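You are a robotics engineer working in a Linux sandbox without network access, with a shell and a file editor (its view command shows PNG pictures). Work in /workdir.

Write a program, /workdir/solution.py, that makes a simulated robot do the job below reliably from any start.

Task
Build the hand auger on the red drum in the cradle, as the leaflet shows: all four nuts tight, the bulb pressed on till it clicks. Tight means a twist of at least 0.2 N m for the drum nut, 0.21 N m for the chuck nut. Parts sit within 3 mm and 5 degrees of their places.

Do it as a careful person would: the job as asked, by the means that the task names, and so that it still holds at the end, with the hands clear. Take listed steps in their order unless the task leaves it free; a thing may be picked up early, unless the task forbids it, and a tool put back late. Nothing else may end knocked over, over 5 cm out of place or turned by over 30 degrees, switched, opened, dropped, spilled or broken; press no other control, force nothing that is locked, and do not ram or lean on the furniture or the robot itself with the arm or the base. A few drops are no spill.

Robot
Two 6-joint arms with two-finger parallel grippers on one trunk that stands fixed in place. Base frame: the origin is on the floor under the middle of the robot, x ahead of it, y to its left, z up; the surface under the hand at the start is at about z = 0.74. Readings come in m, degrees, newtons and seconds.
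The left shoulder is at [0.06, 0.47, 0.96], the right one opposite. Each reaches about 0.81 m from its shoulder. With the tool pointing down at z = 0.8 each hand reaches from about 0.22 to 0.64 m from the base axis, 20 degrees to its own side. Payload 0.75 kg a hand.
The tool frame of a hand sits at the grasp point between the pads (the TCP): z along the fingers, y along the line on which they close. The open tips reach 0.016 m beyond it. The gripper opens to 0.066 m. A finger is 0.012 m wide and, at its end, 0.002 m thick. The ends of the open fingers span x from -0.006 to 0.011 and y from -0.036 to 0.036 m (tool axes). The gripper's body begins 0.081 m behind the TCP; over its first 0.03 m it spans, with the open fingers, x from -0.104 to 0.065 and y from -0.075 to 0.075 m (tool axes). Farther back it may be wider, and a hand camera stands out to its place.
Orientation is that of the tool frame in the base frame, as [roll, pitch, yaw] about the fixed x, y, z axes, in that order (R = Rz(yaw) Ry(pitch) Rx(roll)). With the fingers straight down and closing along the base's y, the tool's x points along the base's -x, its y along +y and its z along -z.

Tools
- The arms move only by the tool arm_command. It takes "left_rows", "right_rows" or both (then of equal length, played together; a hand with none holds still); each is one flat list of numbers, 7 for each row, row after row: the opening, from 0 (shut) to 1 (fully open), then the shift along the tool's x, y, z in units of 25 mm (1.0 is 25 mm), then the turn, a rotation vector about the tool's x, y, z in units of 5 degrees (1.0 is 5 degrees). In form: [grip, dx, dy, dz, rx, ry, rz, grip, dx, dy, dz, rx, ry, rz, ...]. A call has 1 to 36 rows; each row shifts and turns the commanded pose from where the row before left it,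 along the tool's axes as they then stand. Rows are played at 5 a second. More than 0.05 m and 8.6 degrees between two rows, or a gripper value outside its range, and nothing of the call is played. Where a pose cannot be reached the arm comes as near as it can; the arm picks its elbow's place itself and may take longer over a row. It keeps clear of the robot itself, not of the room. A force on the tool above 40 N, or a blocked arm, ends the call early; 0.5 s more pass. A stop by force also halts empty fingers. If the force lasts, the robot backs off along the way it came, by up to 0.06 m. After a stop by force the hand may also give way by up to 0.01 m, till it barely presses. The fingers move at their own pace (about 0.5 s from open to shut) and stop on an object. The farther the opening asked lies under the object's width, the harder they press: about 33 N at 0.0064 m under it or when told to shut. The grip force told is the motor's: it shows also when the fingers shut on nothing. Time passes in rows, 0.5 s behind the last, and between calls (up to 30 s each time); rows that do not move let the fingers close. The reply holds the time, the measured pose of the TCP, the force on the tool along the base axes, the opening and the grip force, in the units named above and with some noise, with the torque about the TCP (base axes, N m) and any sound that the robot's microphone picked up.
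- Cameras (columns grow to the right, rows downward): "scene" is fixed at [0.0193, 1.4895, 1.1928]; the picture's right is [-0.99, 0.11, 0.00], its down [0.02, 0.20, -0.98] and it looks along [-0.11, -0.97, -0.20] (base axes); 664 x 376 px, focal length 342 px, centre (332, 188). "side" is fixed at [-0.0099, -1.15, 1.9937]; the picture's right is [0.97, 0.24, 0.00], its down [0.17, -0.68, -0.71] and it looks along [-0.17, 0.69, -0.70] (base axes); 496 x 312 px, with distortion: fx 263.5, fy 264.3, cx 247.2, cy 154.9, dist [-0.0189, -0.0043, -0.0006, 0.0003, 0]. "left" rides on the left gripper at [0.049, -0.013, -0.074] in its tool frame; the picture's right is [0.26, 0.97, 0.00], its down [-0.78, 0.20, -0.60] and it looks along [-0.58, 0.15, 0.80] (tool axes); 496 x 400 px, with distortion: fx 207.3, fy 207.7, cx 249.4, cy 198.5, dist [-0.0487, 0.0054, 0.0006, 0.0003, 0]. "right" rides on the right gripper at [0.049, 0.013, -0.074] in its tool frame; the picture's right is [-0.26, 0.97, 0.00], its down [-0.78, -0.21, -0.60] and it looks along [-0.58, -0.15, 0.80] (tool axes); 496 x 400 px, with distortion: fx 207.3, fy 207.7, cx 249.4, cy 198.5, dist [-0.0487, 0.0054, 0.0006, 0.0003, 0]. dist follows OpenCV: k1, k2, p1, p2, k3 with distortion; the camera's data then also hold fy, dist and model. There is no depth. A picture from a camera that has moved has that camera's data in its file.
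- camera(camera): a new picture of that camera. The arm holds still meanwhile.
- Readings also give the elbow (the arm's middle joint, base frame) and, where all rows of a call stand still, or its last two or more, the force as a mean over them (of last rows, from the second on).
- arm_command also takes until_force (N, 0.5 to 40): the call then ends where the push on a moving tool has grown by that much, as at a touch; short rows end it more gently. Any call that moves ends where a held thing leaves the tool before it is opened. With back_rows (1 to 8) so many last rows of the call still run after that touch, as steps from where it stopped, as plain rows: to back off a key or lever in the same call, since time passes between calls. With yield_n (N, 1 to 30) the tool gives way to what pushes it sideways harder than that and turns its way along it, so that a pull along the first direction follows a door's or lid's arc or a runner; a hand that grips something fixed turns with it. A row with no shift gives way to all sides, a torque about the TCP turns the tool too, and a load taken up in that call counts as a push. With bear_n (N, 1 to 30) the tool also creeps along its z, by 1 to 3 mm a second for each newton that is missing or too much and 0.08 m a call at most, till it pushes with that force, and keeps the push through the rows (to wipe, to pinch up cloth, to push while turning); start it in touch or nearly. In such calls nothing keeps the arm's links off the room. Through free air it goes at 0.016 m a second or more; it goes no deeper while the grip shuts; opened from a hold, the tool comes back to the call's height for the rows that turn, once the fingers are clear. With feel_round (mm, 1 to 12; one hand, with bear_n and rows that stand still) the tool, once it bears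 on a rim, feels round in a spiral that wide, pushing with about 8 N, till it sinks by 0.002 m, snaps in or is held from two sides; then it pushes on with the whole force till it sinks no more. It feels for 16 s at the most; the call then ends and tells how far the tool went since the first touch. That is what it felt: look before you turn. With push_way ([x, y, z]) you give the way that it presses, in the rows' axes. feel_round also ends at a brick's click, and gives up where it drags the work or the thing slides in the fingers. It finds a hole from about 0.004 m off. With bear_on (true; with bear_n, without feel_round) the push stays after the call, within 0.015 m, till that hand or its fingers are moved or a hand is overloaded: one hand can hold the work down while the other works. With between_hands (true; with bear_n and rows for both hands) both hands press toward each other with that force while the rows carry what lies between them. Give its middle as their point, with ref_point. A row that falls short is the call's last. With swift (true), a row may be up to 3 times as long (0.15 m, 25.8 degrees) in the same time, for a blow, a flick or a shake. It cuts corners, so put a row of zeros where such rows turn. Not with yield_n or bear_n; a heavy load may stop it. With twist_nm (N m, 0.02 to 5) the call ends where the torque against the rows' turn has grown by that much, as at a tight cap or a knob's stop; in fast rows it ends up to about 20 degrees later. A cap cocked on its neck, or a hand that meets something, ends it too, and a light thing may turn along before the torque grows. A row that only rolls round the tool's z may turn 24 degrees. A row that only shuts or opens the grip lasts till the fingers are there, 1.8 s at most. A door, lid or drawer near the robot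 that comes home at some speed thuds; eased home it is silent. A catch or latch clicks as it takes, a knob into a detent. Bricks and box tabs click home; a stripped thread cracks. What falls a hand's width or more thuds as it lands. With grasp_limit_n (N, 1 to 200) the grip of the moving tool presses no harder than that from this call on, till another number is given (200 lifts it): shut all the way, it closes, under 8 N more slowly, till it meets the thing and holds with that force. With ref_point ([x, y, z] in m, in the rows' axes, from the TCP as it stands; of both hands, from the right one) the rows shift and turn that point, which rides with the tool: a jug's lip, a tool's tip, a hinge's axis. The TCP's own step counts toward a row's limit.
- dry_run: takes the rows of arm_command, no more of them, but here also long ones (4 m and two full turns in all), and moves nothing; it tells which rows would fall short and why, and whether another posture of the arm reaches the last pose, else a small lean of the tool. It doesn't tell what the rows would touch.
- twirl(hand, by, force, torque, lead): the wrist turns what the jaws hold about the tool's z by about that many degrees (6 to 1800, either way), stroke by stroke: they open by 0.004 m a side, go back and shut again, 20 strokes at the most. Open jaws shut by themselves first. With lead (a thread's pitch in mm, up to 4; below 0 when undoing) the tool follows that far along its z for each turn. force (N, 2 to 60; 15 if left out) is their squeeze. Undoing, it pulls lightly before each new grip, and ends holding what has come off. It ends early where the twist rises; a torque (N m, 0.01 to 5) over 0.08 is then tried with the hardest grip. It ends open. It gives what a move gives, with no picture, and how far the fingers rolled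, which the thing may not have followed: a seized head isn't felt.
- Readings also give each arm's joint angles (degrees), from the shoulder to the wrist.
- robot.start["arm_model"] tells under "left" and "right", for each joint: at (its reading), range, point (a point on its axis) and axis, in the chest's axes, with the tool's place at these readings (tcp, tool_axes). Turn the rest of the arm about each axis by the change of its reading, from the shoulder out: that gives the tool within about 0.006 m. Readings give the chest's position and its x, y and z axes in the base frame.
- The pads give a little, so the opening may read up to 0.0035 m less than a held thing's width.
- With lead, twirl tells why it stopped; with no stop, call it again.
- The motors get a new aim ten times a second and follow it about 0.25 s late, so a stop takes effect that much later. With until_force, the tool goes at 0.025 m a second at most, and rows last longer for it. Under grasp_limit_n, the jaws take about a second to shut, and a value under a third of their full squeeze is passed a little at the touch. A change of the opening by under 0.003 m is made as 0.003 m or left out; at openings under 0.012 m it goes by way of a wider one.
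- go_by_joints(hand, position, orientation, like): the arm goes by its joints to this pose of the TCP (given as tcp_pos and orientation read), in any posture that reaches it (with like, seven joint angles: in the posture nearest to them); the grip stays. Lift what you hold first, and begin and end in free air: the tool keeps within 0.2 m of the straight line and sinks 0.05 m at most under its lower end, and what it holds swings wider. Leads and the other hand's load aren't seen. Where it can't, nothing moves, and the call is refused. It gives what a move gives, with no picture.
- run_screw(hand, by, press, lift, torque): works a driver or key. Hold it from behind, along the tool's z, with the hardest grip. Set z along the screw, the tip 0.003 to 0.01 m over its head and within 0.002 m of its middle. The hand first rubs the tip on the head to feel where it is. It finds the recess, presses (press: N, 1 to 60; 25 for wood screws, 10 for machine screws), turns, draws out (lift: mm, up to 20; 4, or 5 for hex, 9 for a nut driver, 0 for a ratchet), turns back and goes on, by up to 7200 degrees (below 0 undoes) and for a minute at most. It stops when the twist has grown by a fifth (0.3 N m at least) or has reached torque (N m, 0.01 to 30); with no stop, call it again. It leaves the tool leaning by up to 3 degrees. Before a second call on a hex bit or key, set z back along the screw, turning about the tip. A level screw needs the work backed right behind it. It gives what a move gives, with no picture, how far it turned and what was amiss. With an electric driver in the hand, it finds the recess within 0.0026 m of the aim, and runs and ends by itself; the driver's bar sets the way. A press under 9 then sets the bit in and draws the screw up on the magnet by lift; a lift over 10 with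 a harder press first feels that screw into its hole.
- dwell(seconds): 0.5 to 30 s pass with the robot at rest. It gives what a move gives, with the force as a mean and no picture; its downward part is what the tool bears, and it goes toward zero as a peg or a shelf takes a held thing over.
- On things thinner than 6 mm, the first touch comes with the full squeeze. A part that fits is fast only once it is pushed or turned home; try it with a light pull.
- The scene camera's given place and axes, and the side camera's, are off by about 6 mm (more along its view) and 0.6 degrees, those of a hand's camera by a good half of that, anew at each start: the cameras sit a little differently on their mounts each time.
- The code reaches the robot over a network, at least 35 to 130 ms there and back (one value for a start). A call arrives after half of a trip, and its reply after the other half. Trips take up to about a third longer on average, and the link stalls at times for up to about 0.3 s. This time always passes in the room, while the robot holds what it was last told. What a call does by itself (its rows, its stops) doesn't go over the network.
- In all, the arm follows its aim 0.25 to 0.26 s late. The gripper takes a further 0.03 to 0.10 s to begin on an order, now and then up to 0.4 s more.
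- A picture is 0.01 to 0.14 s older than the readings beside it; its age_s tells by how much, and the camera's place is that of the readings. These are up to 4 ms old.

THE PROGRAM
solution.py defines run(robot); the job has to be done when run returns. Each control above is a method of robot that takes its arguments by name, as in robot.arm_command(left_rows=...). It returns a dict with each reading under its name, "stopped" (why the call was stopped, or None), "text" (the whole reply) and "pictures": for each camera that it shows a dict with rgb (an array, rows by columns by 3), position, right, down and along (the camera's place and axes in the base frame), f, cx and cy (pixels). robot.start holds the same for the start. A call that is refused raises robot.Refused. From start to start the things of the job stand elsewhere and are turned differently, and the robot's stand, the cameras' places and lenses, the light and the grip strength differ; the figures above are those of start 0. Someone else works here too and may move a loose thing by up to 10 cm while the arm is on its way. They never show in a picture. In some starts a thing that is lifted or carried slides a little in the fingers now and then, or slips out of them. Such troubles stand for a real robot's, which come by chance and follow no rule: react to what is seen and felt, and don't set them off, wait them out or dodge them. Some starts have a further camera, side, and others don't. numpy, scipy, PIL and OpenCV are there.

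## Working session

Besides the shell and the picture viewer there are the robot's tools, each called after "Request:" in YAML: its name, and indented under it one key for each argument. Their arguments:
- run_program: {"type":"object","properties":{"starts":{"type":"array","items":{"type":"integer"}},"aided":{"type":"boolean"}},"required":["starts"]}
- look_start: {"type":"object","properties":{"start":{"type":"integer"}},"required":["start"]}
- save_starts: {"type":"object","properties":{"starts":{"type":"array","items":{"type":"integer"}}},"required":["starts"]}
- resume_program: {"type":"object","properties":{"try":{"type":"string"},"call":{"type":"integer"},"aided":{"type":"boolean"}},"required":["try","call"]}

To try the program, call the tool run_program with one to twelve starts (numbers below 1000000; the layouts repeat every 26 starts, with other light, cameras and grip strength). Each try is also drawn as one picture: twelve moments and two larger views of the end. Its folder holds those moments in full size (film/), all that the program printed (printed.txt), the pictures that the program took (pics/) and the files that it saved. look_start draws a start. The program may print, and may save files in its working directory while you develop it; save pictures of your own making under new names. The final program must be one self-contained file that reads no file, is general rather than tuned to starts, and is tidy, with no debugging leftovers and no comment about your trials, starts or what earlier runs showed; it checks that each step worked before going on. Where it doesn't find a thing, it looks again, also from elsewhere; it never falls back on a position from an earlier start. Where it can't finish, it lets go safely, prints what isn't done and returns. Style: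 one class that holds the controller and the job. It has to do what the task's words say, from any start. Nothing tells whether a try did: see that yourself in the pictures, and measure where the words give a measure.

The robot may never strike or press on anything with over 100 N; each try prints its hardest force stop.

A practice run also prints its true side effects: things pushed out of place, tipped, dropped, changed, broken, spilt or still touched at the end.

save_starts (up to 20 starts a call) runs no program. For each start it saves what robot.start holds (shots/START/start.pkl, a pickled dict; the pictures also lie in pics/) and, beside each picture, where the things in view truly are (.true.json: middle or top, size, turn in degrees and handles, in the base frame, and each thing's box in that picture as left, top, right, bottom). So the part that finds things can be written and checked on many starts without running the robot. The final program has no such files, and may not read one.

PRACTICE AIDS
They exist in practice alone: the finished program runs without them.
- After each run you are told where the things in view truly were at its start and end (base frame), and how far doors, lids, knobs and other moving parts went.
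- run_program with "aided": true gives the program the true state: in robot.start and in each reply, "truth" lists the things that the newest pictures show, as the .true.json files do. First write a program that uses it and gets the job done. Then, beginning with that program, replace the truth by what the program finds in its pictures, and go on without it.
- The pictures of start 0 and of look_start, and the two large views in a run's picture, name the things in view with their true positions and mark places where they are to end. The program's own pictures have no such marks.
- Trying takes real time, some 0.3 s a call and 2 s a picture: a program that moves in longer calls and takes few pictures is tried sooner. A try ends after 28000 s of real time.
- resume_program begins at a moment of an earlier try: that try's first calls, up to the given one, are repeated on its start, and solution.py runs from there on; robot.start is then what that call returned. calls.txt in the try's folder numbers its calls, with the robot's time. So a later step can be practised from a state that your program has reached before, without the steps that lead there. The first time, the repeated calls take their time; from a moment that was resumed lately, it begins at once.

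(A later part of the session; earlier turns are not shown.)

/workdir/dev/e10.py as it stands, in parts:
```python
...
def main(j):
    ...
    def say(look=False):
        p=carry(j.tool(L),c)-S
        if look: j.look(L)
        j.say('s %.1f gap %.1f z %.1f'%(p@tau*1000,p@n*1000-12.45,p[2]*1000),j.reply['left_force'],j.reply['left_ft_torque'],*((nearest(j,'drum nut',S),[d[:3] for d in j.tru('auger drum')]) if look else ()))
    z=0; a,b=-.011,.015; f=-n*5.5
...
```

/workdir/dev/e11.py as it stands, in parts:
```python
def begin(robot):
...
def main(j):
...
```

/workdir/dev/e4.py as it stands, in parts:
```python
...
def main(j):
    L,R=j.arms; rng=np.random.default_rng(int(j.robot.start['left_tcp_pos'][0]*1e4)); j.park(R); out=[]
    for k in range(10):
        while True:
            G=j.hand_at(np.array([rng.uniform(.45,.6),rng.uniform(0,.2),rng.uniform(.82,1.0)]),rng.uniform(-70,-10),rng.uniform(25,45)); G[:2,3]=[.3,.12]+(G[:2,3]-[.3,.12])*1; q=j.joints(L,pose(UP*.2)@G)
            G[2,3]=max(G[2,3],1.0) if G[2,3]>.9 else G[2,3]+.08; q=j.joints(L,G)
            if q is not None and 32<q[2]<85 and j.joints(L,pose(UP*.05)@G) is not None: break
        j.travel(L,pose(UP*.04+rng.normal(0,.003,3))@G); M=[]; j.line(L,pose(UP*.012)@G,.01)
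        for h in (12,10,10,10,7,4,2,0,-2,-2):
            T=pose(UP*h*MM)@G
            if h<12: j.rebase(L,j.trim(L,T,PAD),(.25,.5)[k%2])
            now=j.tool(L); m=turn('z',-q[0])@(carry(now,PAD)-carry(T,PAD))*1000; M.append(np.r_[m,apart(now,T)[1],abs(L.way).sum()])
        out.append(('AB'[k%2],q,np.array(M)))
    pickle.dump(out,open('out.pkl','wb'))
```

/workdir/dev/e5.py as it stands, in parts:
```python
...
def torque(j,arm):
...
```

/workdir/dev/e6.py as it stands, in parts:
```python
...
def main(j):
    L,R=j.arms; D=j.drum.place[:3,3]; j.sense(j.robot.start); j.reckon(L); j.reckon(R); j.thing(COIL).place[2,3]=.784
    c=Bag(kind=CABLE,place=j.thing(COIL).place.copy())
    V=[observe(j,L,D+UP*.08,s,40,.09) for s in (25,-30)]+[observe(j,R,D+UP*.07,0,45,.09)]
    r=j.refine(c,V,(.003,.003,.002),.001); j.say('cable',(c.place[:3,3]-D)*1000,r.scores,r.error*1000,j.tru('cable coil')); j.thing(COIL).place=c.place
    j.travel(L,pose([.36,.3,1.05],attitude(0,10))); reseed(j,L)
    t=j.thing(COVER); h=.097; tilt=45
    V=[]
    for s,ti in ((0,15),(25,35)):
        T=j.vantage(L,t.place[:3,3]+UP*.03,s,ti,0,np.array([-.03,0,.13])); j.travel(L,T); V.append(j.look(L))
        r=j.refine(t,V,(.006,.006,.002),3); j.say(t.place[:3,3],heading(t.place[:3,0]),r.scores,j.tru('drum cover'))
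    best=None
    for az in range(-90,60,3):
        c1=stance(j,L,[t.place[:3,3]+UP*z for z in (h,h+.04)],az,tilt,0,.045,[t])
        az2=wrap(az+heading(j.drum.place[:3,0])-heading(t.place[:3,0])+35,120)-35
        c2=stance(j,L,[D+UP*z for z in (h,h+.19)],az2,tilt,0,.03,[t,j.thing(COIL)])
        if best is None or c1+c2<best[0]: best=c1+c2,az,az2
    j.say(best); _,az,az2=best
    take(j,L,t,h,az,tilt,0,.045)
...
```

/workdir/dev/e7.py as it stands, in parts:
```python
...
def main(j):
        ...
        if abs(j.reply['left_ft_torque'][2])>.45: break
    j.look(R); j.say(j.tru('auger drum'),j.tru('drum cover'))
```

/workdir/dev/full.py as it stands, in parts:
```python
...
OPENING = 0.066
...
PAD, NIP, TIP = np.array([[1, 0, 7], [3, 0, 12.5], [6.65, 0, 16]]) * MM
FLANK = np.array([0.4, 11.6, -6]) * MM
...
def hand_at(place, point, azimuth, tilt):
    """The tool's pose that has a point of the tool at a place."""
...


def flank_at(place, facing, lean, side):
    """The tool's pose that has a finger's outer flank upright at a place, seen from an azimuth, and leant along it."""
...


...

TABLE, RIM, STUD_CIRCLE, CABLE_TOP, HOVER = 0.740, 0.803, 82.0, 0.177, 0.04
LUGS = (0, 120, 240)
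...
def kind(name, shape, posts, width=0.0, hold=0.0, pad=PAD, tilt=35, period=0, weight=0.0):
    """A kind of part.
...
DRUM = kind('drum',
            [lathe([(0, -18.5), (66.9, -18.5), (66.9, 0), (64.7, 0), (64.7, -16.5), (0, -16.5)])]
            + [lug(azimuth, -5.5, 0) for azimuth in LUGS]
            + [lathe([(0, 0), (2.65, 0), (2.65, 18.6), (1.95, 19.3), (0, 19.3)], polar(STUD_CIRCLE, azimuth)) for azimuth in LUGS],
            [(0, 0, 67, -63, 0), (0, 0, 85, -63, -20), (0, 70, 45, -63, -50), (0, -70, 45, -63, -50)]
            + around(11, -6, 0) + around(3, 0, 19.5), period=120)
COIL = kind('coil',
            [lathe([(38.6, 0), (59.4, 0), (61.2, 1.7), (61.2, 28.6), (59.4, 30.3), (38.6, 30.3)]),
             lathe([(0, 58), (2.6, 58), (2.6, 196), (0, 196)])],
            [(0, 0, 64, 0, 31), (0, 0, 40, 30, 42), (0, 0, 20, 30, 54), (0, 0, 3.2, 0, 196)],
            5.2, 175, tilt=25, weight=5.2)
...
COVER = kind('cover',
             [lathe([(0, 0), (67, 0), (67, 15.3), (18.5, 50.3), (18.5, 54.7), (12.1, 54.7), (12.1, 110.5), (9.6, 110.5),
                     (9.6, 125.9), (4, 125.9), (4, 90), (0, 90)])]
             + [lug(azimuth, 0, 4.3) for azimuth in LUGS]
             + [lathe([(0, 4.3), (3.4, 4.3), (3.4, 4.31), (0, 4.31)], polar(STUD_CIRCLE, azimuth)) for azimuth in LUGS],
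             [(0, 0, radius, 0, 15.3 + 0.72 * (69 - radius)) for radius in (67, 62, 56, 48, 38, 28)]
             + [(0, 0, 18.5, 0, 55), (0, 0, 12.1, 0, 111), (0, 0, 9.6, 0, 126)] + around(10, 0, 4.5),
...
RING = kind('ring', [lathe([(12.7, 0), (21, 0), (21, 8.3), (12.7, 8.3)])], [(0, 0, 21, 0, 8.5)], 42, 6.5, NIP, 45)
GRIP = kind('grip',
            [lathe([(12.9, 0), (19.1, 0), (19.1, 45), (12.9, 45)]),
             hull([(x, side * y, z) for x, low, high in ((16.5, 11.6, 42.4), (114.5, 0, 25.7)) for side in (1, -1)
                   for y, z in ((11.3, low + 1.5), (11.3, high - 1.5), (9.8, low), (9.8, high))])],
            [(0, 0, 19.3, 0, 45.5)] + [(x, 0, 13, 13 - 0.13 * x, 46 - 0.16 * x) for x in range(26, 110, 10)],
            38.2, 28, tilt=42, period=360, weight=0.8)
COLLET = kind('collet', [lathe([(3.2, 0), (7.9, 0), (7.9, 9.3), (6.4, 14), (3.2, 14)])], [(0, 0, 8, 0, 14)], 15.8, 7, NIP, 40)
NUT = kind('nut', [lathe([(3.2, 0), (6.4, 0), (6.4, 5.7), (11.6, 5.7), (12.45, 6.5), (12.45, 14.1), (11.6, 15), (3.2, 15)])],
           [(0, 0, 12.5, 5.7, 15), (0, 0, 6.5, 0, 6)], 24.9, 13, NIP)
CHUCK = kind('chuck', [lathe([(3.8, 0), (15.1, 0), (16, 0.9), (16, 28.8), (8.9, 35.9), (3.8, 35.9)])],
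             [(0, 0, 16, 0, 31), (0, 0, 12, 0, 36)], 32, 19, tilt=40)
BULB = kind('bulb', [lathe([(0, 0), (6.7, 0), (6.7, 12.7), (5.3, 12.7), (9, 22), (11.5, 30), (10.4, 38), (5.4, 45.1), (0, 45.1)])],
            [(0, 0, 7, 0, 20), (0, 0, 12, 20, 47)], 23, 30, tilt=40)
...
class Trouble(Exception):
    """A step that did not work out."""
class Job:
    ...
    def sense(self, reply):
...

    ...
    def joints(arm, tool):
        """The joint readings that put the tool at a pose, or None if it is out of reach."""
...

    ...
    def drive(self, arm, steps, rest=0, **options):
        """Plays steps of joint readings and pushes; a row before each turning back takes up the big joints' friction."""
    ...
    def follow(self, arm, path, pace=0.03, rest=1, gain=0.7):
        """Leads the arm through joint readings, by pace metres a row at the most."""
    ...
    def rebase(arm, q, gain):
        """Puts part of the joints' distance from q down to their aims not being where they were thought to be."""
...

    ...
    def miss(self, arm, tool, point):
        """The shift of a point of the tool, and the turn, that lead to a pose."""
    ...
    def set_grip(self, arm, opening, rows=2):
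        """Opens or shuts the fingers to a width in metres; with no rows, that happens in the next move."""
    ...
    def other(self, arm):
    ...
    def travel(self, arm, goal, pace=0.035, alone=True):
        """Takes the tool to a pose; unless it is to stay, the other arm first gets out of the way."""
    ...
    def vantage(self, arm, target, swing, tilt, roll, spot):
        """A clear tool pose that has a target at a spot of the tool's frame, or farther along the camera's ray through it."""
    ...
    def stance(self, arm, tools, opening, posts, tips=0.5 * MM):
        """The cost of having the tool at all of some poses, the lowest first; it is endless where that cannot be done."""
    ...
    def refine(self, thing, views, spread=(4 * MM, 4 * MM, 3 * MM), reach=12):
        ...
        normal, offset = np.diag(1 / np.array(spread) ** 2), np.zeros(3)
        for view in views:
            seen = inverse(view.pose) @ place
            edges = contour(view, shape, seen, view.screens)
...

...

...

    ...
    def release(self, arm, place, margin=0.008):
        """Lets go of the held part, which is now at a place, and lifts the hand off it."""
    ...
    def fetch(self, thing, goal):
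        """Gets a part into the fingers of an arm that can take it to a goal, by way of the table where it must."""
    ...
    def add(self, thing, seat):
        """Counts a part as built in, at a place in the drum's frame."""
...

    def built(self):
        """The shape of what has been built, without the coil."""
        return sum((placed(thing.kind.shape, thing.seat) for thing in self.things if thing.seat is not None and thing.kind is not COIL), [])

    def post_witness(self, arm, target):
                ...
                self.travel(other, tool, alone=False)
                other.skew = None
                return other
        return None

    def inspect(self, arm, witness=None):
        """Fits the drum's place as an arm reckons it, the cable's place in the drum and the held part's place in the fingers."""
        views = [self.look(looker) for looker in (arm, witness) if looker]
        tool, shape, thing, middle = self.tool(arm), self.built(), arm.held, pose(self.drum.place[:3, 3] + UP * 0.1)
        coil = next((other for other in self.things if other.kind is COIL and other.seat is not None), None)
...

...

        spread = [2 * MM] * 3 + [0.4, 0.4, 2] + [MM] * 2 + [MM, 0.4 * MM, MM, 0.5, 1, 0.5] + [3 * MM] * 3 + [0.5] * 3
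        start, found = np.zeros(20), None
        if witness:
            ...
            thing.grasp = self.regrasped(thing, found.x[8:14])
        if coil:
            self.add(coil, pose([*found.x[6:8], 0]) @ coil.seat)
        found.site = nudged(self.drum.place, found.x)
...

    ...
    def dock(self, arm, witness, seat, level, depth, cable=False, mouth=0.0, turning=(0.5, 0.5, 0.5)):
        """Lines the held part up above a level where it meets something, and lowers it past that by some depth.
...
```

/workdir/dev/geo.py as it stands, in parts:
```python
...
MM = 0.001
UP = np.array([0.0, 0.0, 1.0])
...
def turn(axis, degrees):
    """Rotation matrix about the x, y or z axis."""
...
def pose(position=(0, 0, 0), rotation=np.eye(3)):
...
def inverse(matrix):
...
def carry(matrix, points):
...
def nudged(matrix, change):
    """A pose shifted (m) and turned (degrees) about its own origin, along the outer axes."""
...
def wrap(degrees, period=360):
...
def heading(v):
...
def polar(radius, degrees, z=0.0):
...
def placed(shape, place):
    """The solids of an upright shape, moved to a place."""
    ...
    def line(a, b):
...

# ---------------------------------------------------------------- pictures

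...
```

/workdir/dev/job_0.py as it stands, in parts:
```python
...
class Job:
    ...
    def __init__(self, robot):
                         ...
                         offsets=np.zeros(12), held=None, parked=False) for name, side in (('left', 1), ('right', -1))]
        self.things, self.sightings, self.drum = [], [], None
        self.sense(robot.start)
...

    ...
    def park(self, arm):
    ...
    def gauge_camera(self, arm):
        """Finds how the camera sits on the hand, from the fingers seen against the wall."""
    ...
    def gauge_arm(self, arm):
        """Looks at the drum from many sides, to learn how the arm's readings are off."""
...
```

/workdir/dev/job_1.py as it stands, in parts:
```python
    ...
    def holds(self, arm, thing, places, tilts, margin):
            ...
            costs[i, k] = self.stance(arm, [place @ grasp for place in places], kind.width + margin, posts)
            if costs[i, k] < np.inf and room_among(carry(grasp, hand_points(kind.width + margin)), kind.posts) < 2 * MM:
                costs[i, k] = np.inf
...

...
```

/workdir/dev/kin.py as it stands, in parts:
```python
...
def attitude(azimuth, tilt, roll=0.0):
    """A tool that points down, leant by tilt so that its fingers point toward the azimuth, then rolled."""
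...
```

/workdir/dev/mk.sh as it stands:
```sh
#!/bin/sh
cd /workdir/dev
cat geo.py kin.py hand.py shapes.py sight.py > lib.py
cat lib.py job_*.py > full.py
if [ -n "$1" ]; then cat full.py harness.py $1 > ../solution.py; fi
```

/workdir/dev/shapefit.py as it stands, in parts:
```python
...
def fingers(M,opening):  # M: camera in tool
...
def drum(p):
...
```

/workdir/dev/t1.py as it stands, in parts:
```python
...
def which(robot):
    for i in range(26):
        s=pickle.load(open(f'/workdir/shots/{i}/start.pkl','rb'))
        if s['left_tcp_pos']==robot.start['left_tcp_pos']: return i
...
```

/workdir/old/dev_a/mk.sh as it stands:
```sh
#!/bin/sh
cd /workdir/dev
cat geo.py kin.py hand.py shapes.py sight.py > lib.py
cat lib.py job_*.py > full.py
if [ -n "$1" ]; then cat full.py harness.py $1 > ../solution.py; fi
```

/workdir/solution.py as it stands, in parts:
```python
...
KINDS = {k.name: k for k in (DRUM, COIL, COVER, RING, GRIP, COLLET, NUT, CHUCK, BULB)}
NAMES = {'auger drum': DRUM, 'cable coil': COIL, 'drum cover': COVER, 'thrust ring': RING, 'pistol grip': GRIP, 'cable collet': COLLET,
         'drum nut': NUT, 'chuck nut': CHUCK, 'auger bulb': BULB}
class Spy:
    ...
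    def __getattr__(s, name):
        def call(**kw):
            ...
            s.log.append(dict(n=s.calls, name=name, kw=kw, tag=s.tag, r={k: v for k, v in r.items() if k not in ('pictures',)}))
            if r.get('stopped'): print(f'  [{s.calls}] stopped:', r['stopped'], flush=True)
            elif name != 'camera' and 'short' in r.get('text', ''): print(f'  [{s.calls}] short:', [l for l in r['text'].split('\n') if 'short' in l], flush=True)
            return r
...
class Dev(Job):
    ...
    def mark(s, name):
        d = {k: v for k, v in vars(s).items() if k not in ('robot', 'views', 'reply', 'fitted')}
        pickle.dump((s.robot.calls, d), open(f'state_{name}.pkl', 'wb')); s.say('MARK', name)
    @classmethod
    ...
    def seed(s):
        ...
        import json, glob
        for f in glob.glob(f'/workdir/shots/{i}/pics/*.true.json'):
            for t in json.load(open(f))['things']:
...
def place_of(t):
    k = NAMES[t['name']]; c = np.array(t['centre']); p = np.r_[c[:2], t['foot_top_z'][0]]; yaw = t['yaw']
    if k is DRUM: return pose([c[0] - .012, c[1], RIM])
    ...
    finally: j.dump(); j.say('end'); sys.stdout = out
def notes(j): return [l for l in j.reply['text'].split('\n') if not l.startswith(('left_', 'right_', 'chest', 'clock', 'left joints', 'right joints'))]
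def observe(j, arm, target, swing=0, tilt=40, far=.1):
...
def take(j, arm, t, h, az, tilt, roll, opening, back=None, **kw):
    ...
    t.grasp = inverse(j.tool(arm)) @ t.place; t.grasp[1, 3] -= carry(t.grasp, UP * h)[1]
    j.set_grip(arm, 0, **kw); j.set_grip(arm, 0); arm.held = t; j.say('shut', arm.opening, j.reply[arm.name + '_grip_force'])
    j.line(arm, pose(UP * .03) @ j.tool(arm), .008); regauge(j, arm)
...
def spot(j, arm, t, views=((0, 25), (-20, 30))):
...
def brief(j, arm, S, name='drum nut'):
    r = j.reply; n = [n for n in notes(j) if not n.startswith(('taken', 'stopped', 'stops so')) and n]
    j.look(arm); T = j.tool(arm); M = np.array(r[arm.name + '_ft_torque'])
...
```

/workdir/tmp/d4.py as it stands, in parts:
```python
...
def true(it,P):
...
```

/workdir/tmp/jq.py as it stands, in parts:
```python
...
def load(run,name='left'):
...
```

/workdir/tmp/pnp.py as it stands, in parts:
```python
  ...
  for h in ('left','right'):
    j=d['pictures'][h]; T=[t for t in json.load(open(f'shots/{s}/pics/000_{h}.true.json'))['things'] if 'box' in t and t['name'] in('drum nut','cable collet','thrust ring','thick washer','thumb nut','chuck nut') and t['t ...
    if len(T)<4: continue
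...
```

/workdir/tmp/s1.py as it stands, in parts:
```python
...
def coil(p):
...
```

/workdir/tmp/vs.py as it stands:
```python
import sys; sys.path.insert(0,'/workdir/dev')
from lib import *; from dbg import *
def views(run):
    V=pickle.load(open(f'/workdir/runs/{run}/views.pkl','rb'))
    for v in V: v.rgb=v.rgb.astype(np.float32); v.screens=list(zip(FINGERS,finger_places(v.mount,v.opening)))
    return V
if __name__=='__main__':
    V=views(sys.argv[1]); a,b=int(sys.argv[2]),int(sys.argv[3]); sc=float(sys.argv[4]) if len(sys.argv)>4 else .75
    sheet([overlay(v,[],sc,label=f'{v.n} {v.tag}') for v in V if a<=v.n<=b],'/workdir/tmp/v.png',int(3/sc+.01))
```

```bash
cd /workdir; python3 - <<'E'
p='/workdir/dev/shapes.py'; s=open(p).read()
s=s.replace("15.3 + 0.72 * (69 - radius)) for radius in (67, 62, 56, 48, 38, 28)]","15.3 + 0.72 * (68.5 - radius)) for radius in (67, 64, 61, 57, 53, 48, 43, 37, 31, 24)]")
open(p,'w').write(s)
p='/workdir/dev/job_2.py'; s=open(p).read()
s=s.replace('''    def built(self):
        """The shape of what has been built, without the coil."""
        return sum((placed(thing.kind.shape, thing.seat) for thing in self.things if thing.seat is not None and thing.kind is not COIL), [])
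''','''    def built(self, but):
        """The shape of what has been built, without the coil."""
        return [solid for thing in self.things if thing.seat is not None and thing.kind is not COIL and thing is not but
                for solid in placed(thing.kind.shape, thing.seat)]
''')
s=s.replace('''    def inspect(self, arm, witness=None):
        """Fits the drum's place as an arm reckons it, the cable's place in the drum and the held part's place in the fingers."""''','''    def inspect(self, arm, witness=None, part=None):
        """Fits the drum's place as an arm reckons it and the cable's place in the drum.

        With them goes the held part's place in the fingers, or else the seat of a part that has been put on.
        """''')
s=s.replace("self.built(), arm.held","self.built(part), arm.held")
s=s.replace('''            for view in views:
                eye = inverse(view.pose if''','''            bodies += [(part.kind.shape, drum @ nudged(part.seat, x[8:14]))] if part else []
            for view in views:
                eye = inverse(view.pose if''')
s=s.replace('''        spread = [2 * MM] * 3 + [0.4, 0.4, 2] + [MM] * 2 + [MM, 0.4 * MM, MM, 0.5, 1, 0.5] + [3 * MM] * 3 + [0.5] * 3
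''','''        loose = [0.3 * MM, 0.3 * MM, 3 * MM, 0.3, 0.3, 3] if part else [MM, 0.4 * MM, MM, 0.5, 1, 0.5]
        spread = [2 * MM] * 3 + [0.4, 0.4, 2] + [MM] * 2 + loose + [3 * MM] * 3 + [0.5] * 3
''')
s=s.replace('''        if coil:
            self.add(coil''','''        if part:
            self.add(part, nudged(part.seat, found.x[8:14] * [0, 0, 1, 0, 0, 1]))
        if coil:
            self.add(coil''').replace("                other.skew = None\n","")
open(p,'w').write(s)
E
cat > dev/job_3.py <<'E'

    # ------------------------------------------------------------ turning nuts

    def start_nut(self, thing, lug):
        """Sets a drum nut on a stud, where it slides down to the start of its thread."""
        seat = pose(polar(STUD_CIRCLE * MM, lug, NUT_SEAT))
        goal = self.goal(thing, self.drum.place @ seat, 0.007, 0.035)
        arm = self.fetch(thing, goal)
        self.dock(arm, None, seat @ self.bring(arm, goal), 0.015, 0.012)
        self.release(arm, self.drum.place @ seat, 0.006)
        self.add(thing, pose(UP * 0.0055) @ seat)

    def plan_roll(self, thing):
        """The arm, and the facing, lean and side of a finger's flank, that best roll a drum nut along its rim."""
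        top = carry(self.drum.place, [*thing.seat[:2, 3], STUD_TOP])
        outward, best = heading(top - self.drum.place[:3, 3]), (np.inf,)
        for arm in self.arms:
            posts = self.posts(arm, [thing])
            for facing, lean, side in product(outward + np.arange(-55, 56, 10), (-56, -48, -40, 40, 48, 56), (1, -1)):
                cost = 3 * abs(np.cos(np.radians(facing - heading(top - arm.shoulder)))) + abs(abs(lean) - 48) / 20
                for along in np.sign(lean) * np.array([-0.011, 0.015]):
                    tool = flank_at(top + polar(NUT.width / 2, facing) + polar(along, facing - 90), facing, lean, side)
                    cost += self.stance(arm, [tool], 0, posts) / 2 if cost < best[0] else 0
                best = min(best, (cost, arm, facing, lean, side), key=lambda way: way[0])
        if best[0] == np.inf:
            raise Trouble('a drum nut is out of reach')
        return best[1:]

    def roll_nut(self, thing):
        """Runs a drum nut down its stud by stroking its rim with the flank of the shut fingers."""
        arm, facing, lean, side = self.plan_roll(thing)
        first, last = sorted(np.sign(lean) * np.array([-0.011, 0.015]))
        site, push = self.drum.place, -polar(5.5, facing)

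        def tool(along, gap, rise=0.0):
            top = carry(site, [*thing.seat[:2, 3], STUD_TOP + rise])
            return flank_at(top + polar(NUT.width / 2 + gap, facing) + polar(along, facing - 90), facing, lean, side)

        self.set_grip(arm, 0, 0)
        self.travel(arm, tool(first, 0.008, 0.025))
        site = self.inspect(arm, part=thing).site
        self.line(arm, tool(first, 0.007), 0.01)
        self.settle(arm, tool(first, 0.005), FLANK * [1, side, 1], MM, tries=2)
        cycle = [(first, -0.002, push / 2)] + [(along, -0.002, push) for along in np.linspace(first, last, 4)]
        cycle += [(last, 0.003, 0.0)] + [(along, 0.005, 0.0) for along in np.linspace(last, first, 3)]
        cycle = [(self.joints(arm, tool(along, gap)), force) for along, gap, force in cycle]
        for _ in range(3 + int(np.clip(thing.seat[2, 3] - NUT_SEAT, 0, 0.007) / 0.0008)):
            self.drive(arm, 3 * cycle)
            self.rebase(arm, cycle[-1][0], 0.3)
        self.line(arm, tool(first, 0.01, 0.025), 0.012)
        self.add(thing, pose([*thing.seat[:2, 3], NUT_SEAT]))

    def plan_pinch(self, thing, middle, point, shortest, longest, tips):
        """The (cost, arm, tilt, azimuths) of the best clockwise stroke of the fingers about an upright axis."""
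        best = (np.inf,)
        for arm, tilt in product(self.arms, (25, 32, 39, 45, 50)):
            azimuths, posts = heading(middle - arm.shoulder) + np.arange(120, -121, -3), self.posts(arm, [thing])
            costs = [self.stance(arm, [hand_at(middle, point, azimuth, tilt)], thing.kind.width + 0.005, posts, tips)
                     for azimuth in azimuths]
            for count in range(shortest // 3 + 1, longest // 3 + 2):
                worst = np.lib.stride_tricks.sliding_window_view(costs, count).max(1)
                cost = worst.min() + tilt / 30 + 4 * np.log(longest / (3 * count - 3))
                best = min(best, (cost, arm, tilt, azimuths[worst.argmin():][:count]), key=lambda way: way[0])
        return best

    def twist(self, arm):
        """The clockwise twist on what the fingers hold, from the last joint's torque."""
        along = self.tool(arm)[:3, 2]
        return (self.reply[arm.name + '_ft_torque'] @ along + 0.07) / along[2]

    def stroke(self, arm, path, push, width, rows):
        """Grips a nut and turns it along some joint readings; tells the highest twist felt after each few rows."""
        self.set_grip(arm, 0, 3)
        peak = 0.0
        for first in range(0, len(path), rows):
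            if arm.opening < width - 0.003 or not self.drive(arm, [(q, push) for q in path[first:first + rows]]):
                break
            peak = max(peak, self.twist(arm))
        return peak

    def tighten_nut(self, thing):
        """Tightens a drum nut with the fingertips; where the cover is in their way, they slide down it to the nut."""
        top = carry(self.drum.place, [*thing.seat[:2, 3], STUD_TOP])
        ways = [(*self.plan_pinch(thing, top - UP * depth, TIP, 9, 27, tips), aim, push)
                for depth, tips, aim, push in ((0.008, MM, 0.007, 0.0), (0.0025, -MM, 0.005, -3 * UP))]
        way = ways[ways[1][0] + 3 < ways[0][0]]
        if way[0] == np.inf:
            raise Trouble('a drum nut is out of reach')
        _, arm, tilt, azimuths, depth, push = way
        azimuths = np.linspace(azimuths[0], azimuths[-1], len(azimuths) // 2 + 2)

        def tool(azimuth, rise):
            return hand_at(top + UP * rise + polar(MM, azimuth), TIP, azimuth, tilt)

        self.set_grip(arm, NUT.width + 0.006, 0)
        self.travel(arm, tool(azimuths[0], 0.012))
        peaks = []
        while len(peaks) < 3 or len(peaks) < 8 and sorted(peaks)[-2] < 0.25:
            self.line(arm, tool(azimuths[0], 0.005), 0.01)
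            top = carry(self.inspect(arm, part=thing).site, [*thing.seat[:2, 3], STUD_TOP])
            if thing.seat[2, 3] > NUT_SEAT + 0.8 * MM or len(peaks) == 4 and max(peaks) < 0.12:
                break
            self.settle(arm, tool(azimuths[0], 0.003), TIP, 0.7 * MM, tries=3)
            self.drive(arm, [(self.joints(arm, tool(azimuths[0], -rise)), push) for rise in (MM, depth, depth)])
            peaks.append(self.stroke(arm, [self.joints(arm, tool(azimuth, -depth)) for azimuth in azimuths[1:]], push, NUT.width, 1))
            self.set_grip(arm, NUT.width + 0.006)
            self.line(arm, pose(UP * (depth + 0.006)) @ self.tool(arm), 0.008)
        self.line(arm, pose(UP * 0.02) @ self.tool(arm), 0.012)
        return max(peaks, default=0.0)

    def screw_chuck(self, thing):
        """Screws the chuck nut down, stroke by stroke, till it is tight."""
        middle = self.drum.place[:3, 3] + UP * (SHOULDER + 0.02)
        cost, *way = self.plan_pinch(thing, middle, PAD, 30, 180, 2 * MM)
        if cost == np.inf:
            raise Trouble('the chuck nut is out of reach')
        arm, tilt, azimuths = way
        azimuths, opening = azimuths[::2], CHUCK.width + 0.012
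        self.set_grip(arm, opening, 0)
        self.travel(arm, hand_at(middle + UP * HOVER, PAD, azimuths[0], tilt))
        self.line(arm, hand_at(middle, PAD, azimuths[0], tilt), 0.012)
        middle = carry(self.inspect(arm, part=thing).site, UP * (SHOULDER + 0.02))
        path = [self.joints(arm, hand_at(middle, PAD, azimuth, tilt)) for azimuth in azimuths]
        turned, peak = 0, 0.0
        while peak < 0.15 and turned < 5000:
            self.settle(arm, self.tool(arm, path[0]), PAD, MM, tries=2)
            peak = self.stroke(arm, path[1:], -1.5 * UP, CHUCK.width, 10)
            turned += azimuths[0] - azimuths[-1]
            self.set_grip(arm, opening)
            self.follow(arm, path[::-1])
        return peak
E
python3 - <<'E'
p='/workdir/dev/shapes.py'; s=open(p).read()
s=s.replace("TABLE, RIM, STUD_CIRCLE, CABLE_TOP, HOVER = 0.740, 0.803, 82.0, 0.177, 0.04","TABLE, RIM, STUD_CIRCLE, HOVER = 0.740, 0.803, 82.0, 0.04\nNUT_SEAT, STUD_TOP, COLLAR, SHOULDER, NECK_TOP, CABLE_TOP = 0.0043, 0.0193, 0.0547, 0.1105, 0.1259, 0.177")
open(p,'w').write(s)
p='/workdir/dev/geo.py'; s=open(p).read()
s="from itertools import product\n"+s
open(p,'w').write(s)
E
cat > dev/harness.py <<'E'

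import pickle, time, sys, os, json, glob
np.set_printoptions(precision=2, suppress=True, linewidth=170)
KINDS = {k.name: k for k in (DRUM, COIL, COVER, RING, GRIP, COLLET, NUT, CHUCK, BULB)}
NAMES = {'auger drum': DRUM, 'cable coil': COIL, 'drum cover': COVER, 'thrust ring': RING, 'pistol grip': GRIP, 'cable collet': COLLET,
         'drum nut': NUT, 'chuck nut': CHUCK, 'auger bulb': BULB}
def notes(j): return [l for l in j.reply['text'].split('\n') if l and not l.startswith(('left_', 'right_', 'chest', 'clock', 'left joints', 'right joints', 'taken', 'stopped', 'stops so'))]
class Spy:
    def __init__(s, robot, calls=0):
        s.robot = robot; s.start = robot.start; s.Refused = robot.Refused; s.calls = calls; s.log = []; s.truth = robot.start.get('truth'); s.tag = ''
    def __getattr__(s, name):
        def call(**kw):
            r = getattr(s.robot, name)(**kw); s.calls += 1
            if r.get('truth') is not None and name == 'camera': s.truth = r['truth']
            s.log.append(dict(n=s.calls, name=name, kw=kw, tag=s.tag, r={k: v for k, v in r.items() if k not in ('pictures',)}))
            if r.get('stopped'): print(f'  [{s.calls}] stopped:', r['stopped'][:150], flush=True)
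            elif name != 'camera' and 'short' in r.get('text', ''): print(f'  [{s.calls}] short:', [l[:150] for l in r['text'].split('\n') if 'short' in l], flush=True)
            for l in r.get('text', '').split('\n'):
                if 'sound' in l or 'heard' in l: print(f'  [{s.calls}]', l[:150], flush=True)
            return r
        return call
def mm(v): return (np.asarray(v) * 1000).round(1)
def r2(v): return np.round(v, 2)
class Dev(Job):
    def __init__(s, robot):
        s.views = []; s.t0 = time.time(); s.c0 = time.process_time(); super().__init__(Spy(robot))
    def look(s, arm):
        v = super().look(arm); v.n = s.robot.calls; v.tag = s.robot.tag; v.truth = s.robot.truth
        w = Bag(**vars(v)); w.rgb = v.rgb.astype(np.uint8); w.arm = arm.name; w.screens = None; w.tool = s.tool(arm); w.mount = arm.mount; w.offsets = arm.offsets
        w.things = [(t.kind.name, t.place.copy()) for t in s.things]; w.held = arm.held and (arm.held.kind.name, arm.held.grasp.copy())
        with open('views.pkl', 'ab') as f: pickle.dump(w, f)
        return v
    def say(s, *a): print(f'[{s.robot.calls} {s.reply["clock"]:.0f}s {time.time() - s.t0:.0f} {time.process_time() - s.c0:.0f}]', *a, flush=True)
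    def dump(s): pickle.dump(s.robot.log, open('log.pkl', 'wb'))
    def mark(s, name):
        d = {k: v for k, v in vars(s).items() if k not in ('robot', 'views', 'reply', 'fitted')}
        pickle.dump((s.robot.calls, d), open(f'state_{name}.pkl', 'wb')); s.say('MARK', name); s.dump()
    @classmethod
    def resume(c, robot, path):
        s = c.__new__(c); calls, d = pickle.load(open(path, 'rb')); vars(s).update(d); s.robot = Spy(robot, calls); s.t0 = time.time(); s.c0 = time.process_time(); s.sense(robot.start)
        for t in s.things:
            t.kind = KINDS.get(t.kind.name, t.kind)
            if not hasattr(t, 'seat'): t.seat = np.eye(4) if t.kind is DRUM else None
        for a in s.arms:
            if not hasattr(a, 'parked'): a.parked = False
        return s
    def seed(s, i=None):
        if i is None: i = layout_of(s.robot.start)
        s.layout_number = i; seen = []; s.junk = []
        for f in glob.glob(f'/workdir/shots/{i}/pics/*.true.json'):
            for t in json.load(open(f))['things']:
                if t['centre'] in seen: continue
                seen.append(t['centre'])
                if t['name'] in NAMES: s.things.append(Bag(kind=NAMES[t['name']], place=place_of(t), seat=None))
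                elif t['name'] != 'leaflet' and t['foot_top_z'][1] < .9 and t['foot_top_z'][0] > .73: s.junk.append((t['centre'], t['size'], t['yaw'], t['foot_top_z'][1] - .01 * (t['name'] == 'auger parts board')))
        s.drum = s.thing(DRUM); s.drum.seat = np.eye(4)
    def thing(s, kind, k=0): return [t for t in s.things if t.kind is kind][k]
    def tru(s, kind, at=None):
        c = [t for t in s.robot.truth or [] if NAMES.get(t['name']) is kind]
        if not c: return None
        t = min(c, key=lambda t: np.linalg.norm(np.array(t['centre']) - (0 if at is None else at)))
        return t['centre'], t['yaw'], t['tilt'], t['foot_top_z']
    def plan(s, thing, goal):
        r = super().plan(thing, goal); s.say('plan', thing.kind.name, mm(thing.place[:3, 3]), r[0].name, 'tilt', r[1], 'az', round(wrap(r[2] + heading(thing.place[:3, 0]))), 'direct' if r[3] is goal else ('via', mm(r[3].place[:3, 3]), r2(r[3].place[:3, 2]))); return r
    def refine(s, thing, *a, **k):
        p = thing.place[:3, 3]; f = super().refine(thing, *a, **k); s.say('  refine', mm(thing.place[:3, 3] - p), 'lean', r2(np.degrees(thing.place[:2, 2])), r2(f.scores), 'err', mm(f.error[:3])); return f
    def gauge_grasp(s, arm):
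        f = super().gauge_grasp(arm); W = s.tool(arm) @ arm.held.grasp
        s.say('  grasp', mm(f.x[:3]), r2(f.x[3:]), r2(f.score), 'open', arm.opening, s.reply[arm.name + '_grip_force'], 'lean', r2(np.degrees(W[:2, 2])), 'true', (s.tru(arm.held.kind, W[:3, 3]) or [0] * 3)[2]); return f
    def inspect(s, arm, witness=None, part=None):
        f = super().inspect(arm, witness, part); x = f.x
        s.say('  inspect', mm(x[:3]), x[3:6].round(1), 'cable', mm(x[6:8]), 'part', mm(x[8:11]), x[11:14].round(1), *(('wit', mm(x[14:17])) if witness else ()), r2(f.scores), *(('seat', mm(part.seat[2, 3]), s.tru(part.kind, part.place[:3, 3])) if part else ())); return f
    def settle(s, arm, tool, point=PAD, *a, **k):
        r = super().settle(arm, tool, point, *a, **k); s.last_settle = mm(s.miss(arm, tool, point)[:3]); return r
    def lower(s, arm, goal, point, *a):
        r = super().lower(arm, goal, point, *a); s.say('  lower', s.last_settle if hasattr(s, 'last_settle') else '', '->', mm(s.miss(arm, goal, point)[:3]), 'foot z', mm((s.tool(arm) @ arm.held.grasp)[2, 3] - s.drum.place[2, 3]), 'F', s.reply[arm.name + '_force']); return r
    def bring(s, arm, goal):
        r = super().bring(arm, goal); s.say('  bring az', round(heading(s.tool(arm)[:3, 1]) - 90), 'q', arm.q.round(), 'turned', round(heading(r[:3, 0]))); return r
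    def stroke(s, arm, *a):
        s.tw = []; r = super().stroke(arm, *a); s.say('  stroke', r2(s.tw), 'open', arm.opening); return r
    def twist(s, arm):
        r = super().twist(arm); s.tw.append(r); return r
    def plan_roll(s, thing):
        r = super().plan_roll(thing); s.say('  plan roll', r[0].name, r2(r[1:])); return r
    def plan_pinch(s, *a):
        r = super().plan_pinch(*a); s.say('  plan pinch', r2(r[0]), *((r[1].name, r[2], r[3][[0, -1]].round()) if len(r) > 1 else ())); return r
    def report(s, arm, *kinds):
        s.look(arm); s.say('TRUE', *[(k.name, s.tru(k, s.drum.place[:3, 3])) for k in kinds])
class Aided(Dev):
    def clutter_room(s, points):
        room = .03
        for c, size, yaw, top in s.junk:
            if points[:, 2].min() > top + room: continue
            p = abs((points[:, :2] - c[:2]) @ turn('z', yaw)[:2, :2]) - np.array(size[:2]) / 2
            room = min(room, np.maximum(p.max(1), points[:, 2] - top).min())
        return room
    def free_room(s, spot, posts):
        room = min([1] + [(abs((spot[:2] - c[:2]) @ turn('z', yaw)[:2, :2]) - np.array(size[:2]) / 2).max() for c, size, yaw, top in s.junk])
        return min(room, (np.linalg.norm(posts[:, :2] - spot[:2], axis=1) - posts[:, 2]).min())
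    def find(s, thing):
        p = thing.place[:3, 3]; arm = min(s.arms, key=lambda a: np.linalg.norm((a.shoulder - p)[:2])); h = thing.kind.posts[:, 4].max()
        s.set_grip(arm, OPENING, 0)
        T = next(T for T in (s.vantage(arm, p + UP * h * .3, sw, ti, 0, np.array([-.02, 0, .075 + .35 * h])) for sw, ti in ((0, 20), (0, 35), (20, 35), (-20, 35), (0, 50))) if T is not None)
        s.travel(arm, T); v = s.look(arm)
        c = [place_of(x) for x in s.robot.truth if NAMES.get(x['name']) is thing.kind and x['centre'][2] < .85 and x['foot_top_z'][0] < .77]
        if c: thing.place = min(c, key=lambda q: np.linalg.norm(q[:3, 3] - p))
        s.say('find', thing.kind.name, 'moved', mm(thing.place[:3, 3] - p)); s.refine(thing, [v], (.006, .006, .002))
def layout_of(start):
    return next(i for i in range(26) if np.allclose(pickle.load(open(f'/workdir/shots/{i}/start.pkl', 'rb'))['left_tcp_pos'], start['left_tcp_pos'], atol=.001))
def place_of(t):
    k = NAMES[t['name']]; c = np.array(t['centre']); p = np.r_[c[:2], t['foot_top_z'][0]]; yaw = t['yaw']
    if k is DRUM: return pose([c[0] - .012, c[1], RIM])
    if k is COVER: yaw += 90; p -= polar(.012, yaw)
    if k is GRIP: p -= polar(.0475, yaw)
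    if t['tilt'] > 60: R = turn('z', yaw) @ turn('y', t['tilt']); return pose(c - R[:, 2] * t['size'][2] / 2, R)
    return pose(p, turn('z', yaw))
def run(robot):
    import traceback
    out = sys.stdout; sys.stdout = open('out.txt', 'w', buffering=1)
    j = begin(robot)
    try: main(j)
    except Exception: traceback.print_exc(file=sys.stdout); print('CRASH', file=out)
    finally: j.dump(); j.say('end'); sys.stdout = out
E
python3 - <<'E'
p='/workdir/tmp/vs.py'; s=open(p).read()
s=s.replace("    V=pickle.load(open(f'/workdir/runs/{run}/views.pkl','rb'))\n","""    V=[]; f=open(f'/workdir/runs/{run}/views.pkl','rb')
    while True:
        try: x=pickle.load(f)
        except EOFError: break
        V+=x if isinstance(x,list) else [x]
""")
open(p,'w').write(s)
E
cat > tmp/plan_all.py <<'E'
import sys; sys.path.insert(0,'/workdir')
exec(open('/workdir/dev/full.py').read()+open('/workdir/dev/harness.py').read())
class Rb:
    Refused=Exception
def job(i):
    r=Rb(); r.start=pickle.load(open(f'/workdir/shots/{i}/start.pkl','rb')); j=Aided(r); j.seed(i)
    for a in j.arms: a.parked=True
    return j
if __name__=='__main__':
  for i in map(int,sys.argv[1:]):
    j=job(i); D=j.drum.place; out=[]; t0=time.process_time(); j.say=lambda *a: None
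    def P(t,seat,low,high,free=False):
        g=j.goal(t,D@seat,low,high,free)
        try:
            a,ti,az,to=j.plan(t,g); o=f'{t.kind.name}:{a.name[0]}{ti}'
            for k in range(2):
                if to is g: break
                t.place=to.place; a,ti,az,to=j.plan(t,g); o+=f'>{a.name[0]}{ti}'
            if to is not g: o+='???'
        except Trouble: o=t.kind.name+':FAIL'
        out.append(o); j.add(t,seat)
    get=lambda k:[t for t in j.things if t.kind is k]
    for t in get(COIL): P(t,pose(-UP*.019),0,.055)
    for t in get(COVER): P(t,np.eye(4),0,.195)
    for t,lug in zip(get(NUT),LUGS):
        P(t,pose(polar(.082,lug,NUT_SEAT)),.007,.035)
    for t in get(NUT):
        try: r=j.plan_roll(t); out.append(f'roll:{r[0].name[0]}{r[1]:.0f},{r[2]},{r[3]}')
        except Trouble: out.append('roll:FAIL')
        top=carry(D,[*t.seat[:2,3],STUD_TOP]); w=[j.plan_pinch(t,top-UP*d,TIP,9,27,tp) for d,tp in ((.008,MM),(.0025,-MM))]; k=int(w[1][0]+3<w[0][0]); r=w[k]
        out.append('pinch:FAIL' if len(r)<2 else f'{"FC"[k]}{r[0]:.1f}{r[1].name[0]}{r[2]}[{r[3][0]:.0f},{r[3][-1]:.0f}]')
    for k,h,drop,yaw in ((RING,COLLAR,.035,0),(GRIP,COLLAR+.0083,.02,-112),(COLLET,NECK_TOP,0,0),(CHUCK,SHOULDER+.008,0,0)):
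        for t in get(k): P(t,pose(UP*h,turn('z',yaw)),drop,CABLE_TOP+.015-h,True)
    for t in get(CHUCK):
        r=j.plan_pinch(t,D[:3,3]+UP*(SHOULDER+.02),PAD,30,180,.002); out.append('FAIL' if len(r)<2 else f'{r[0]:.1f}{r[1].name[0]}{r[2]}[{r[3][0]:.0f},{r[3][-1]:.0f}]')
    for t in get(BULB): P(t,pose(UP*(CABLE_TOP-.011)),0,.03)
    print(i,D[:2,3].round(3),*out,f'{time.process_time()-t0:.0f}s',flush=True)
E
dev/mk.sh; export OMP_NUM_THREADS=1 OPENBLAS_NUM_THREADS=1; time python3 tmp/plan_all.py 0 1
```

```text
0 [0.53 0.1 ] coil:l25>l25>l25??? cover:l35 nut:l30 nut:r30>l30 nut:r30 roll:l55,40,1 C5.7l45[-73,-91] roll:l65,48,-1 F1.2l25[-47,-74] roll:l-135,-48,1 F1.1r25[74,47] ring:l35 grip:r40>l50 collet:l30 chuck:l40 2.7l32[28,-104] bulb:r40>r40>r40??? 65s
1 [0.53 0.15] coil:FAIL cover:l45 nut:FAIL nut:r35>l30 nut:r30 roll:l55,40,1 C4.0l39[-72,-96] roll:l65,48,-1 F1.3l25[-48,-75] roll:l-135,-48,1 F1.5r39[70,43] ring:r40>l30 grip:r20>l50 collet:r40>l30 chuck:l35 1.7l25[47,-115] bulb:l40>l40>l40??? 48s
real	1m53.883s
user	1m53.634s
sys	0m0.134s
```

```bash
cd /workdir; python3 - <<'E'
p='/workdir/dev/job_1.py'; s=open(p).read()
s=s.replace("kind.posts) < 2 * MM:","kind.posts) < margin / 3 - MM:")
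open(p,'w').write(s)
E
dev/mk.sh; cat > tmp/far.py <<'E'
import sys; sys.path.insert(0,'/workdir/tmp')
from plan_all import *
for i in range(26):
    j=job(i); D=j.drum.place[:3,3]; o=[]
    for t in j.things:
        p=t.place[:3,3]; d=[np.linalg.norm((p-a.shoulder)[:2]) for a in j.arms]
        if t.kind is not DRUM and (min(d)>.62 or p[0]<.28): o.append(f'{t.kind.name}({p[0]:.3f},{p[1]:.3f}) L{d[0]:.3f} R{d[1]:.3f} D{np.linalg.norm((p-D)[:2]):.3f}')
    n=[len([t for t in j.things if t.kind is k]) for k in (COIL,COVER,NUT,RING,GRIP,COLLET,CHUCK,BULB)]
    print(i,D[:2].round(3),'' if n==[1,1,3,1,1,1,1,1] else n,' | '.join(o))
E
python3 tmp/far.py
```

```text
0 [0.53 0.1 ]  nut(0.661,-0.163) L0.873 R0.675 D0.296
1 [0.53 0.15]  grip(0.600,-0.110) L0.792 R0.649 D0.270 | nut(0.648,0.072) L0.710 R0.800 D0.145
2 [0.53 0.1 ]  grip(0.572,-0.089) L0.758 R0.638 D0.195
3 [0.48 0.  ]  ring(0.615,-0.079) L0.781 R0.679 D0.160
4 [0.53 0.1 ] [1, 1, 3, 0, 1, 1, 1, 1] grip(0.645,-0.126) L0.836 R0.679 D0.256
5 [0.42 0.15]  ring(0.499,0.017) L0.631 R0.656 D0.152 | grip(0.582,0.131) L0.623 R0.796 D0.159 | nut(0.278,0.218) L0.333 R0.722 D0.162
6 [0.48 0.2 ] [1, 1, 2, 1, 1, 1, 1, 1] grip(0.556,-0.030) L0.704 R0.664 D0.243
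7 [0.47 0.1 ]  ring(0.627,0.087) L0.684 R0.795 D0.153 | nut(0.656,-0.111) L0.832 R0.696 D0.278
8 [0.48 0.1 ]  grip(0.646,0.113) L0.686 R0.827 D0.170 | chuck(0.560,-0.065) L0.732 R0.643 D0.185 | bulb(0.642,-0.048) L0.779 R0.719 D0.222
9 [0.48 0.15]  grip(0.590,-0.045) L0.740 R0.679 D0.226 | bulb(0.276,0.085) L0.441 R0.596 D0.210
10 [ 0.48 -0.1 ]  ring(0.594,-0.119) L0.795 R0.639 D0.120 | nut(0.279,-0.113) L0.623 R0.419 D0.197
11 [0.47 0.2 ]  ring(0.616,0.114) L0.660 R0.806 D0.165
12 [0.48 0.1 ]  grip(0.608,0.180) L0.620 R0.851 D0.155
13 [0.48 0.05]  grip(0.668,-0.255) L0.946 R0.645 D0.361 | nut(0.602,-0.102) L0.788 R0.655 D0.197
14 [0.53 0.2 ]  ring(0.613,0.098) L0.666 R0.793 D0.134 | grip(0.674,-0.073) L0.820 R0.731 D0.311 | bulb(0.662,0.242) L0.644 R0.932 D0.142Traceback (most recent call last):
  File "/workdir/tmp/far.py", line 4, in <module>
    j=job(i); D=j.drum.place[:3,3]; o=[]
  File "/workdir/tmp/plan_all.py", line 6, in job
    r=Rb(); r.start=pickle.load(open(f'/workdir/shots/{i}/start.pkl','rb')); j=Aided(r); j.seed(i)
                                                                                         ~~~~~~^^^
  File "<string>", line 1463, in seed
  File "<string>", line 1464, in thing
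IndexError: list index out of range
```

```bash
cd /workdir; df -h . | tail -1; du -sh runs; cat > dev/job_4.py <<'E'

    # ------------------------------------------------------------ finding things

    def survey(self, arm):
        """Takes pictures of the arm's half of the table from well above everything."""
        for x, y, tilt in ((0.58, 0.36, 20), (0.56, 0.14, 20), (0.43, 0.1, 5), (0.28, 0.1, 0), (0.28, 0.36, 0), (0.43, 0.36, 5)):
            self.travel(arm, pose([x, y * arm.side, 1.0], attitude(0, tilt)))
            self.overview.append(self.look(arm))
E
python3 - <<'E'
p='/workdir/dev/job_0.py'; s=open(p).read()
s=s.replace("self.things, self.sightings, self.drum = [], [], None","self.things, self.sightings, self.overview, self.drum = [], [], [], None")
open(p,'w').write(s)
p='/workdir/dev/harness.py'; s=open(p).read()
a=s.index("    def seed("); b=s.index("    def thing(")
s=s[:a]+'''    def seed(s, truth):
        s.junk = []; s.things = []
        for t in truth:
            if t['name'] in NAMES: s.things.append(Bag(kind=NAMES[t['name']], place=place_of(t), seat=None))
            elif t['name'] != 'leaflet' and t['foot_top_z'][1] < .95 and t['foot_top_z'][0] > .73: s.junk.append((np.array(t['centre']), t['size'], t['yaw'], t['foot_top_z'][1] - .01 * (t['name'] == 'auger parts board')))
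        s.drum = s.thing(DRUM); s.drum.seat = np.eye(4)
'''+s[b:]
s=s.replace("class Aided(Dev):\n","def union(truths):\n    out = []\n    for T in truths:\n        for t in T:\n            if not any(o['name'] == t['name'] and np.allclose(o['centre'], t['centre'], atol=.004) for o in out): out.append(t)\n    return out\nclass Aided(Dev):\n    junk = []\n")
s=s.replace("('robot', 'views', 'reply', 'fitted')","('robot', 'views', 'reply', 'fitted', 'overview')")
open(p,'w').write(s)
E
cat > dev/e12.py <<'E'
def begin(robot): return Aided(robot)
def main(j):
    L,R=j.arms; j.park(R); j.robot.tag='cam'
    for a in (L,R): j.robot.tag='cam'; j.gauge_camera(a); j.robot.tag='survey'; j.survey(a)
    T=union([v.truth for v in j.overview]); pickle.dump(T,open('truth.pkl','wb')); j.seed(T); j.robot.tag='gauge'
    for a in (R,L):
        j.gauge_arm(a); j.say(a.offsets[:6],a.offsets[6:9]*1000,a.offsets[9:],j.drum.place[:3,3]*1000,heading(j.drum.place[:3,0]),len(j.sightings),np.sqrt(np.mean(j.fitted.fun[25:]**2)))
    j.say([t.kind.name for t in j.things]); j.mark('gauged')
E
sed -i '1i import os; os.environ["OMP_NUM_THREADS"]=os.environ["OPENBLAS_NUM_THREADS"]="1"' dev/harness.py; dev/mk.sh e12.py
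```

```text
/dev/vda        252G  3.3G   78G   5% /
859M	runs
```

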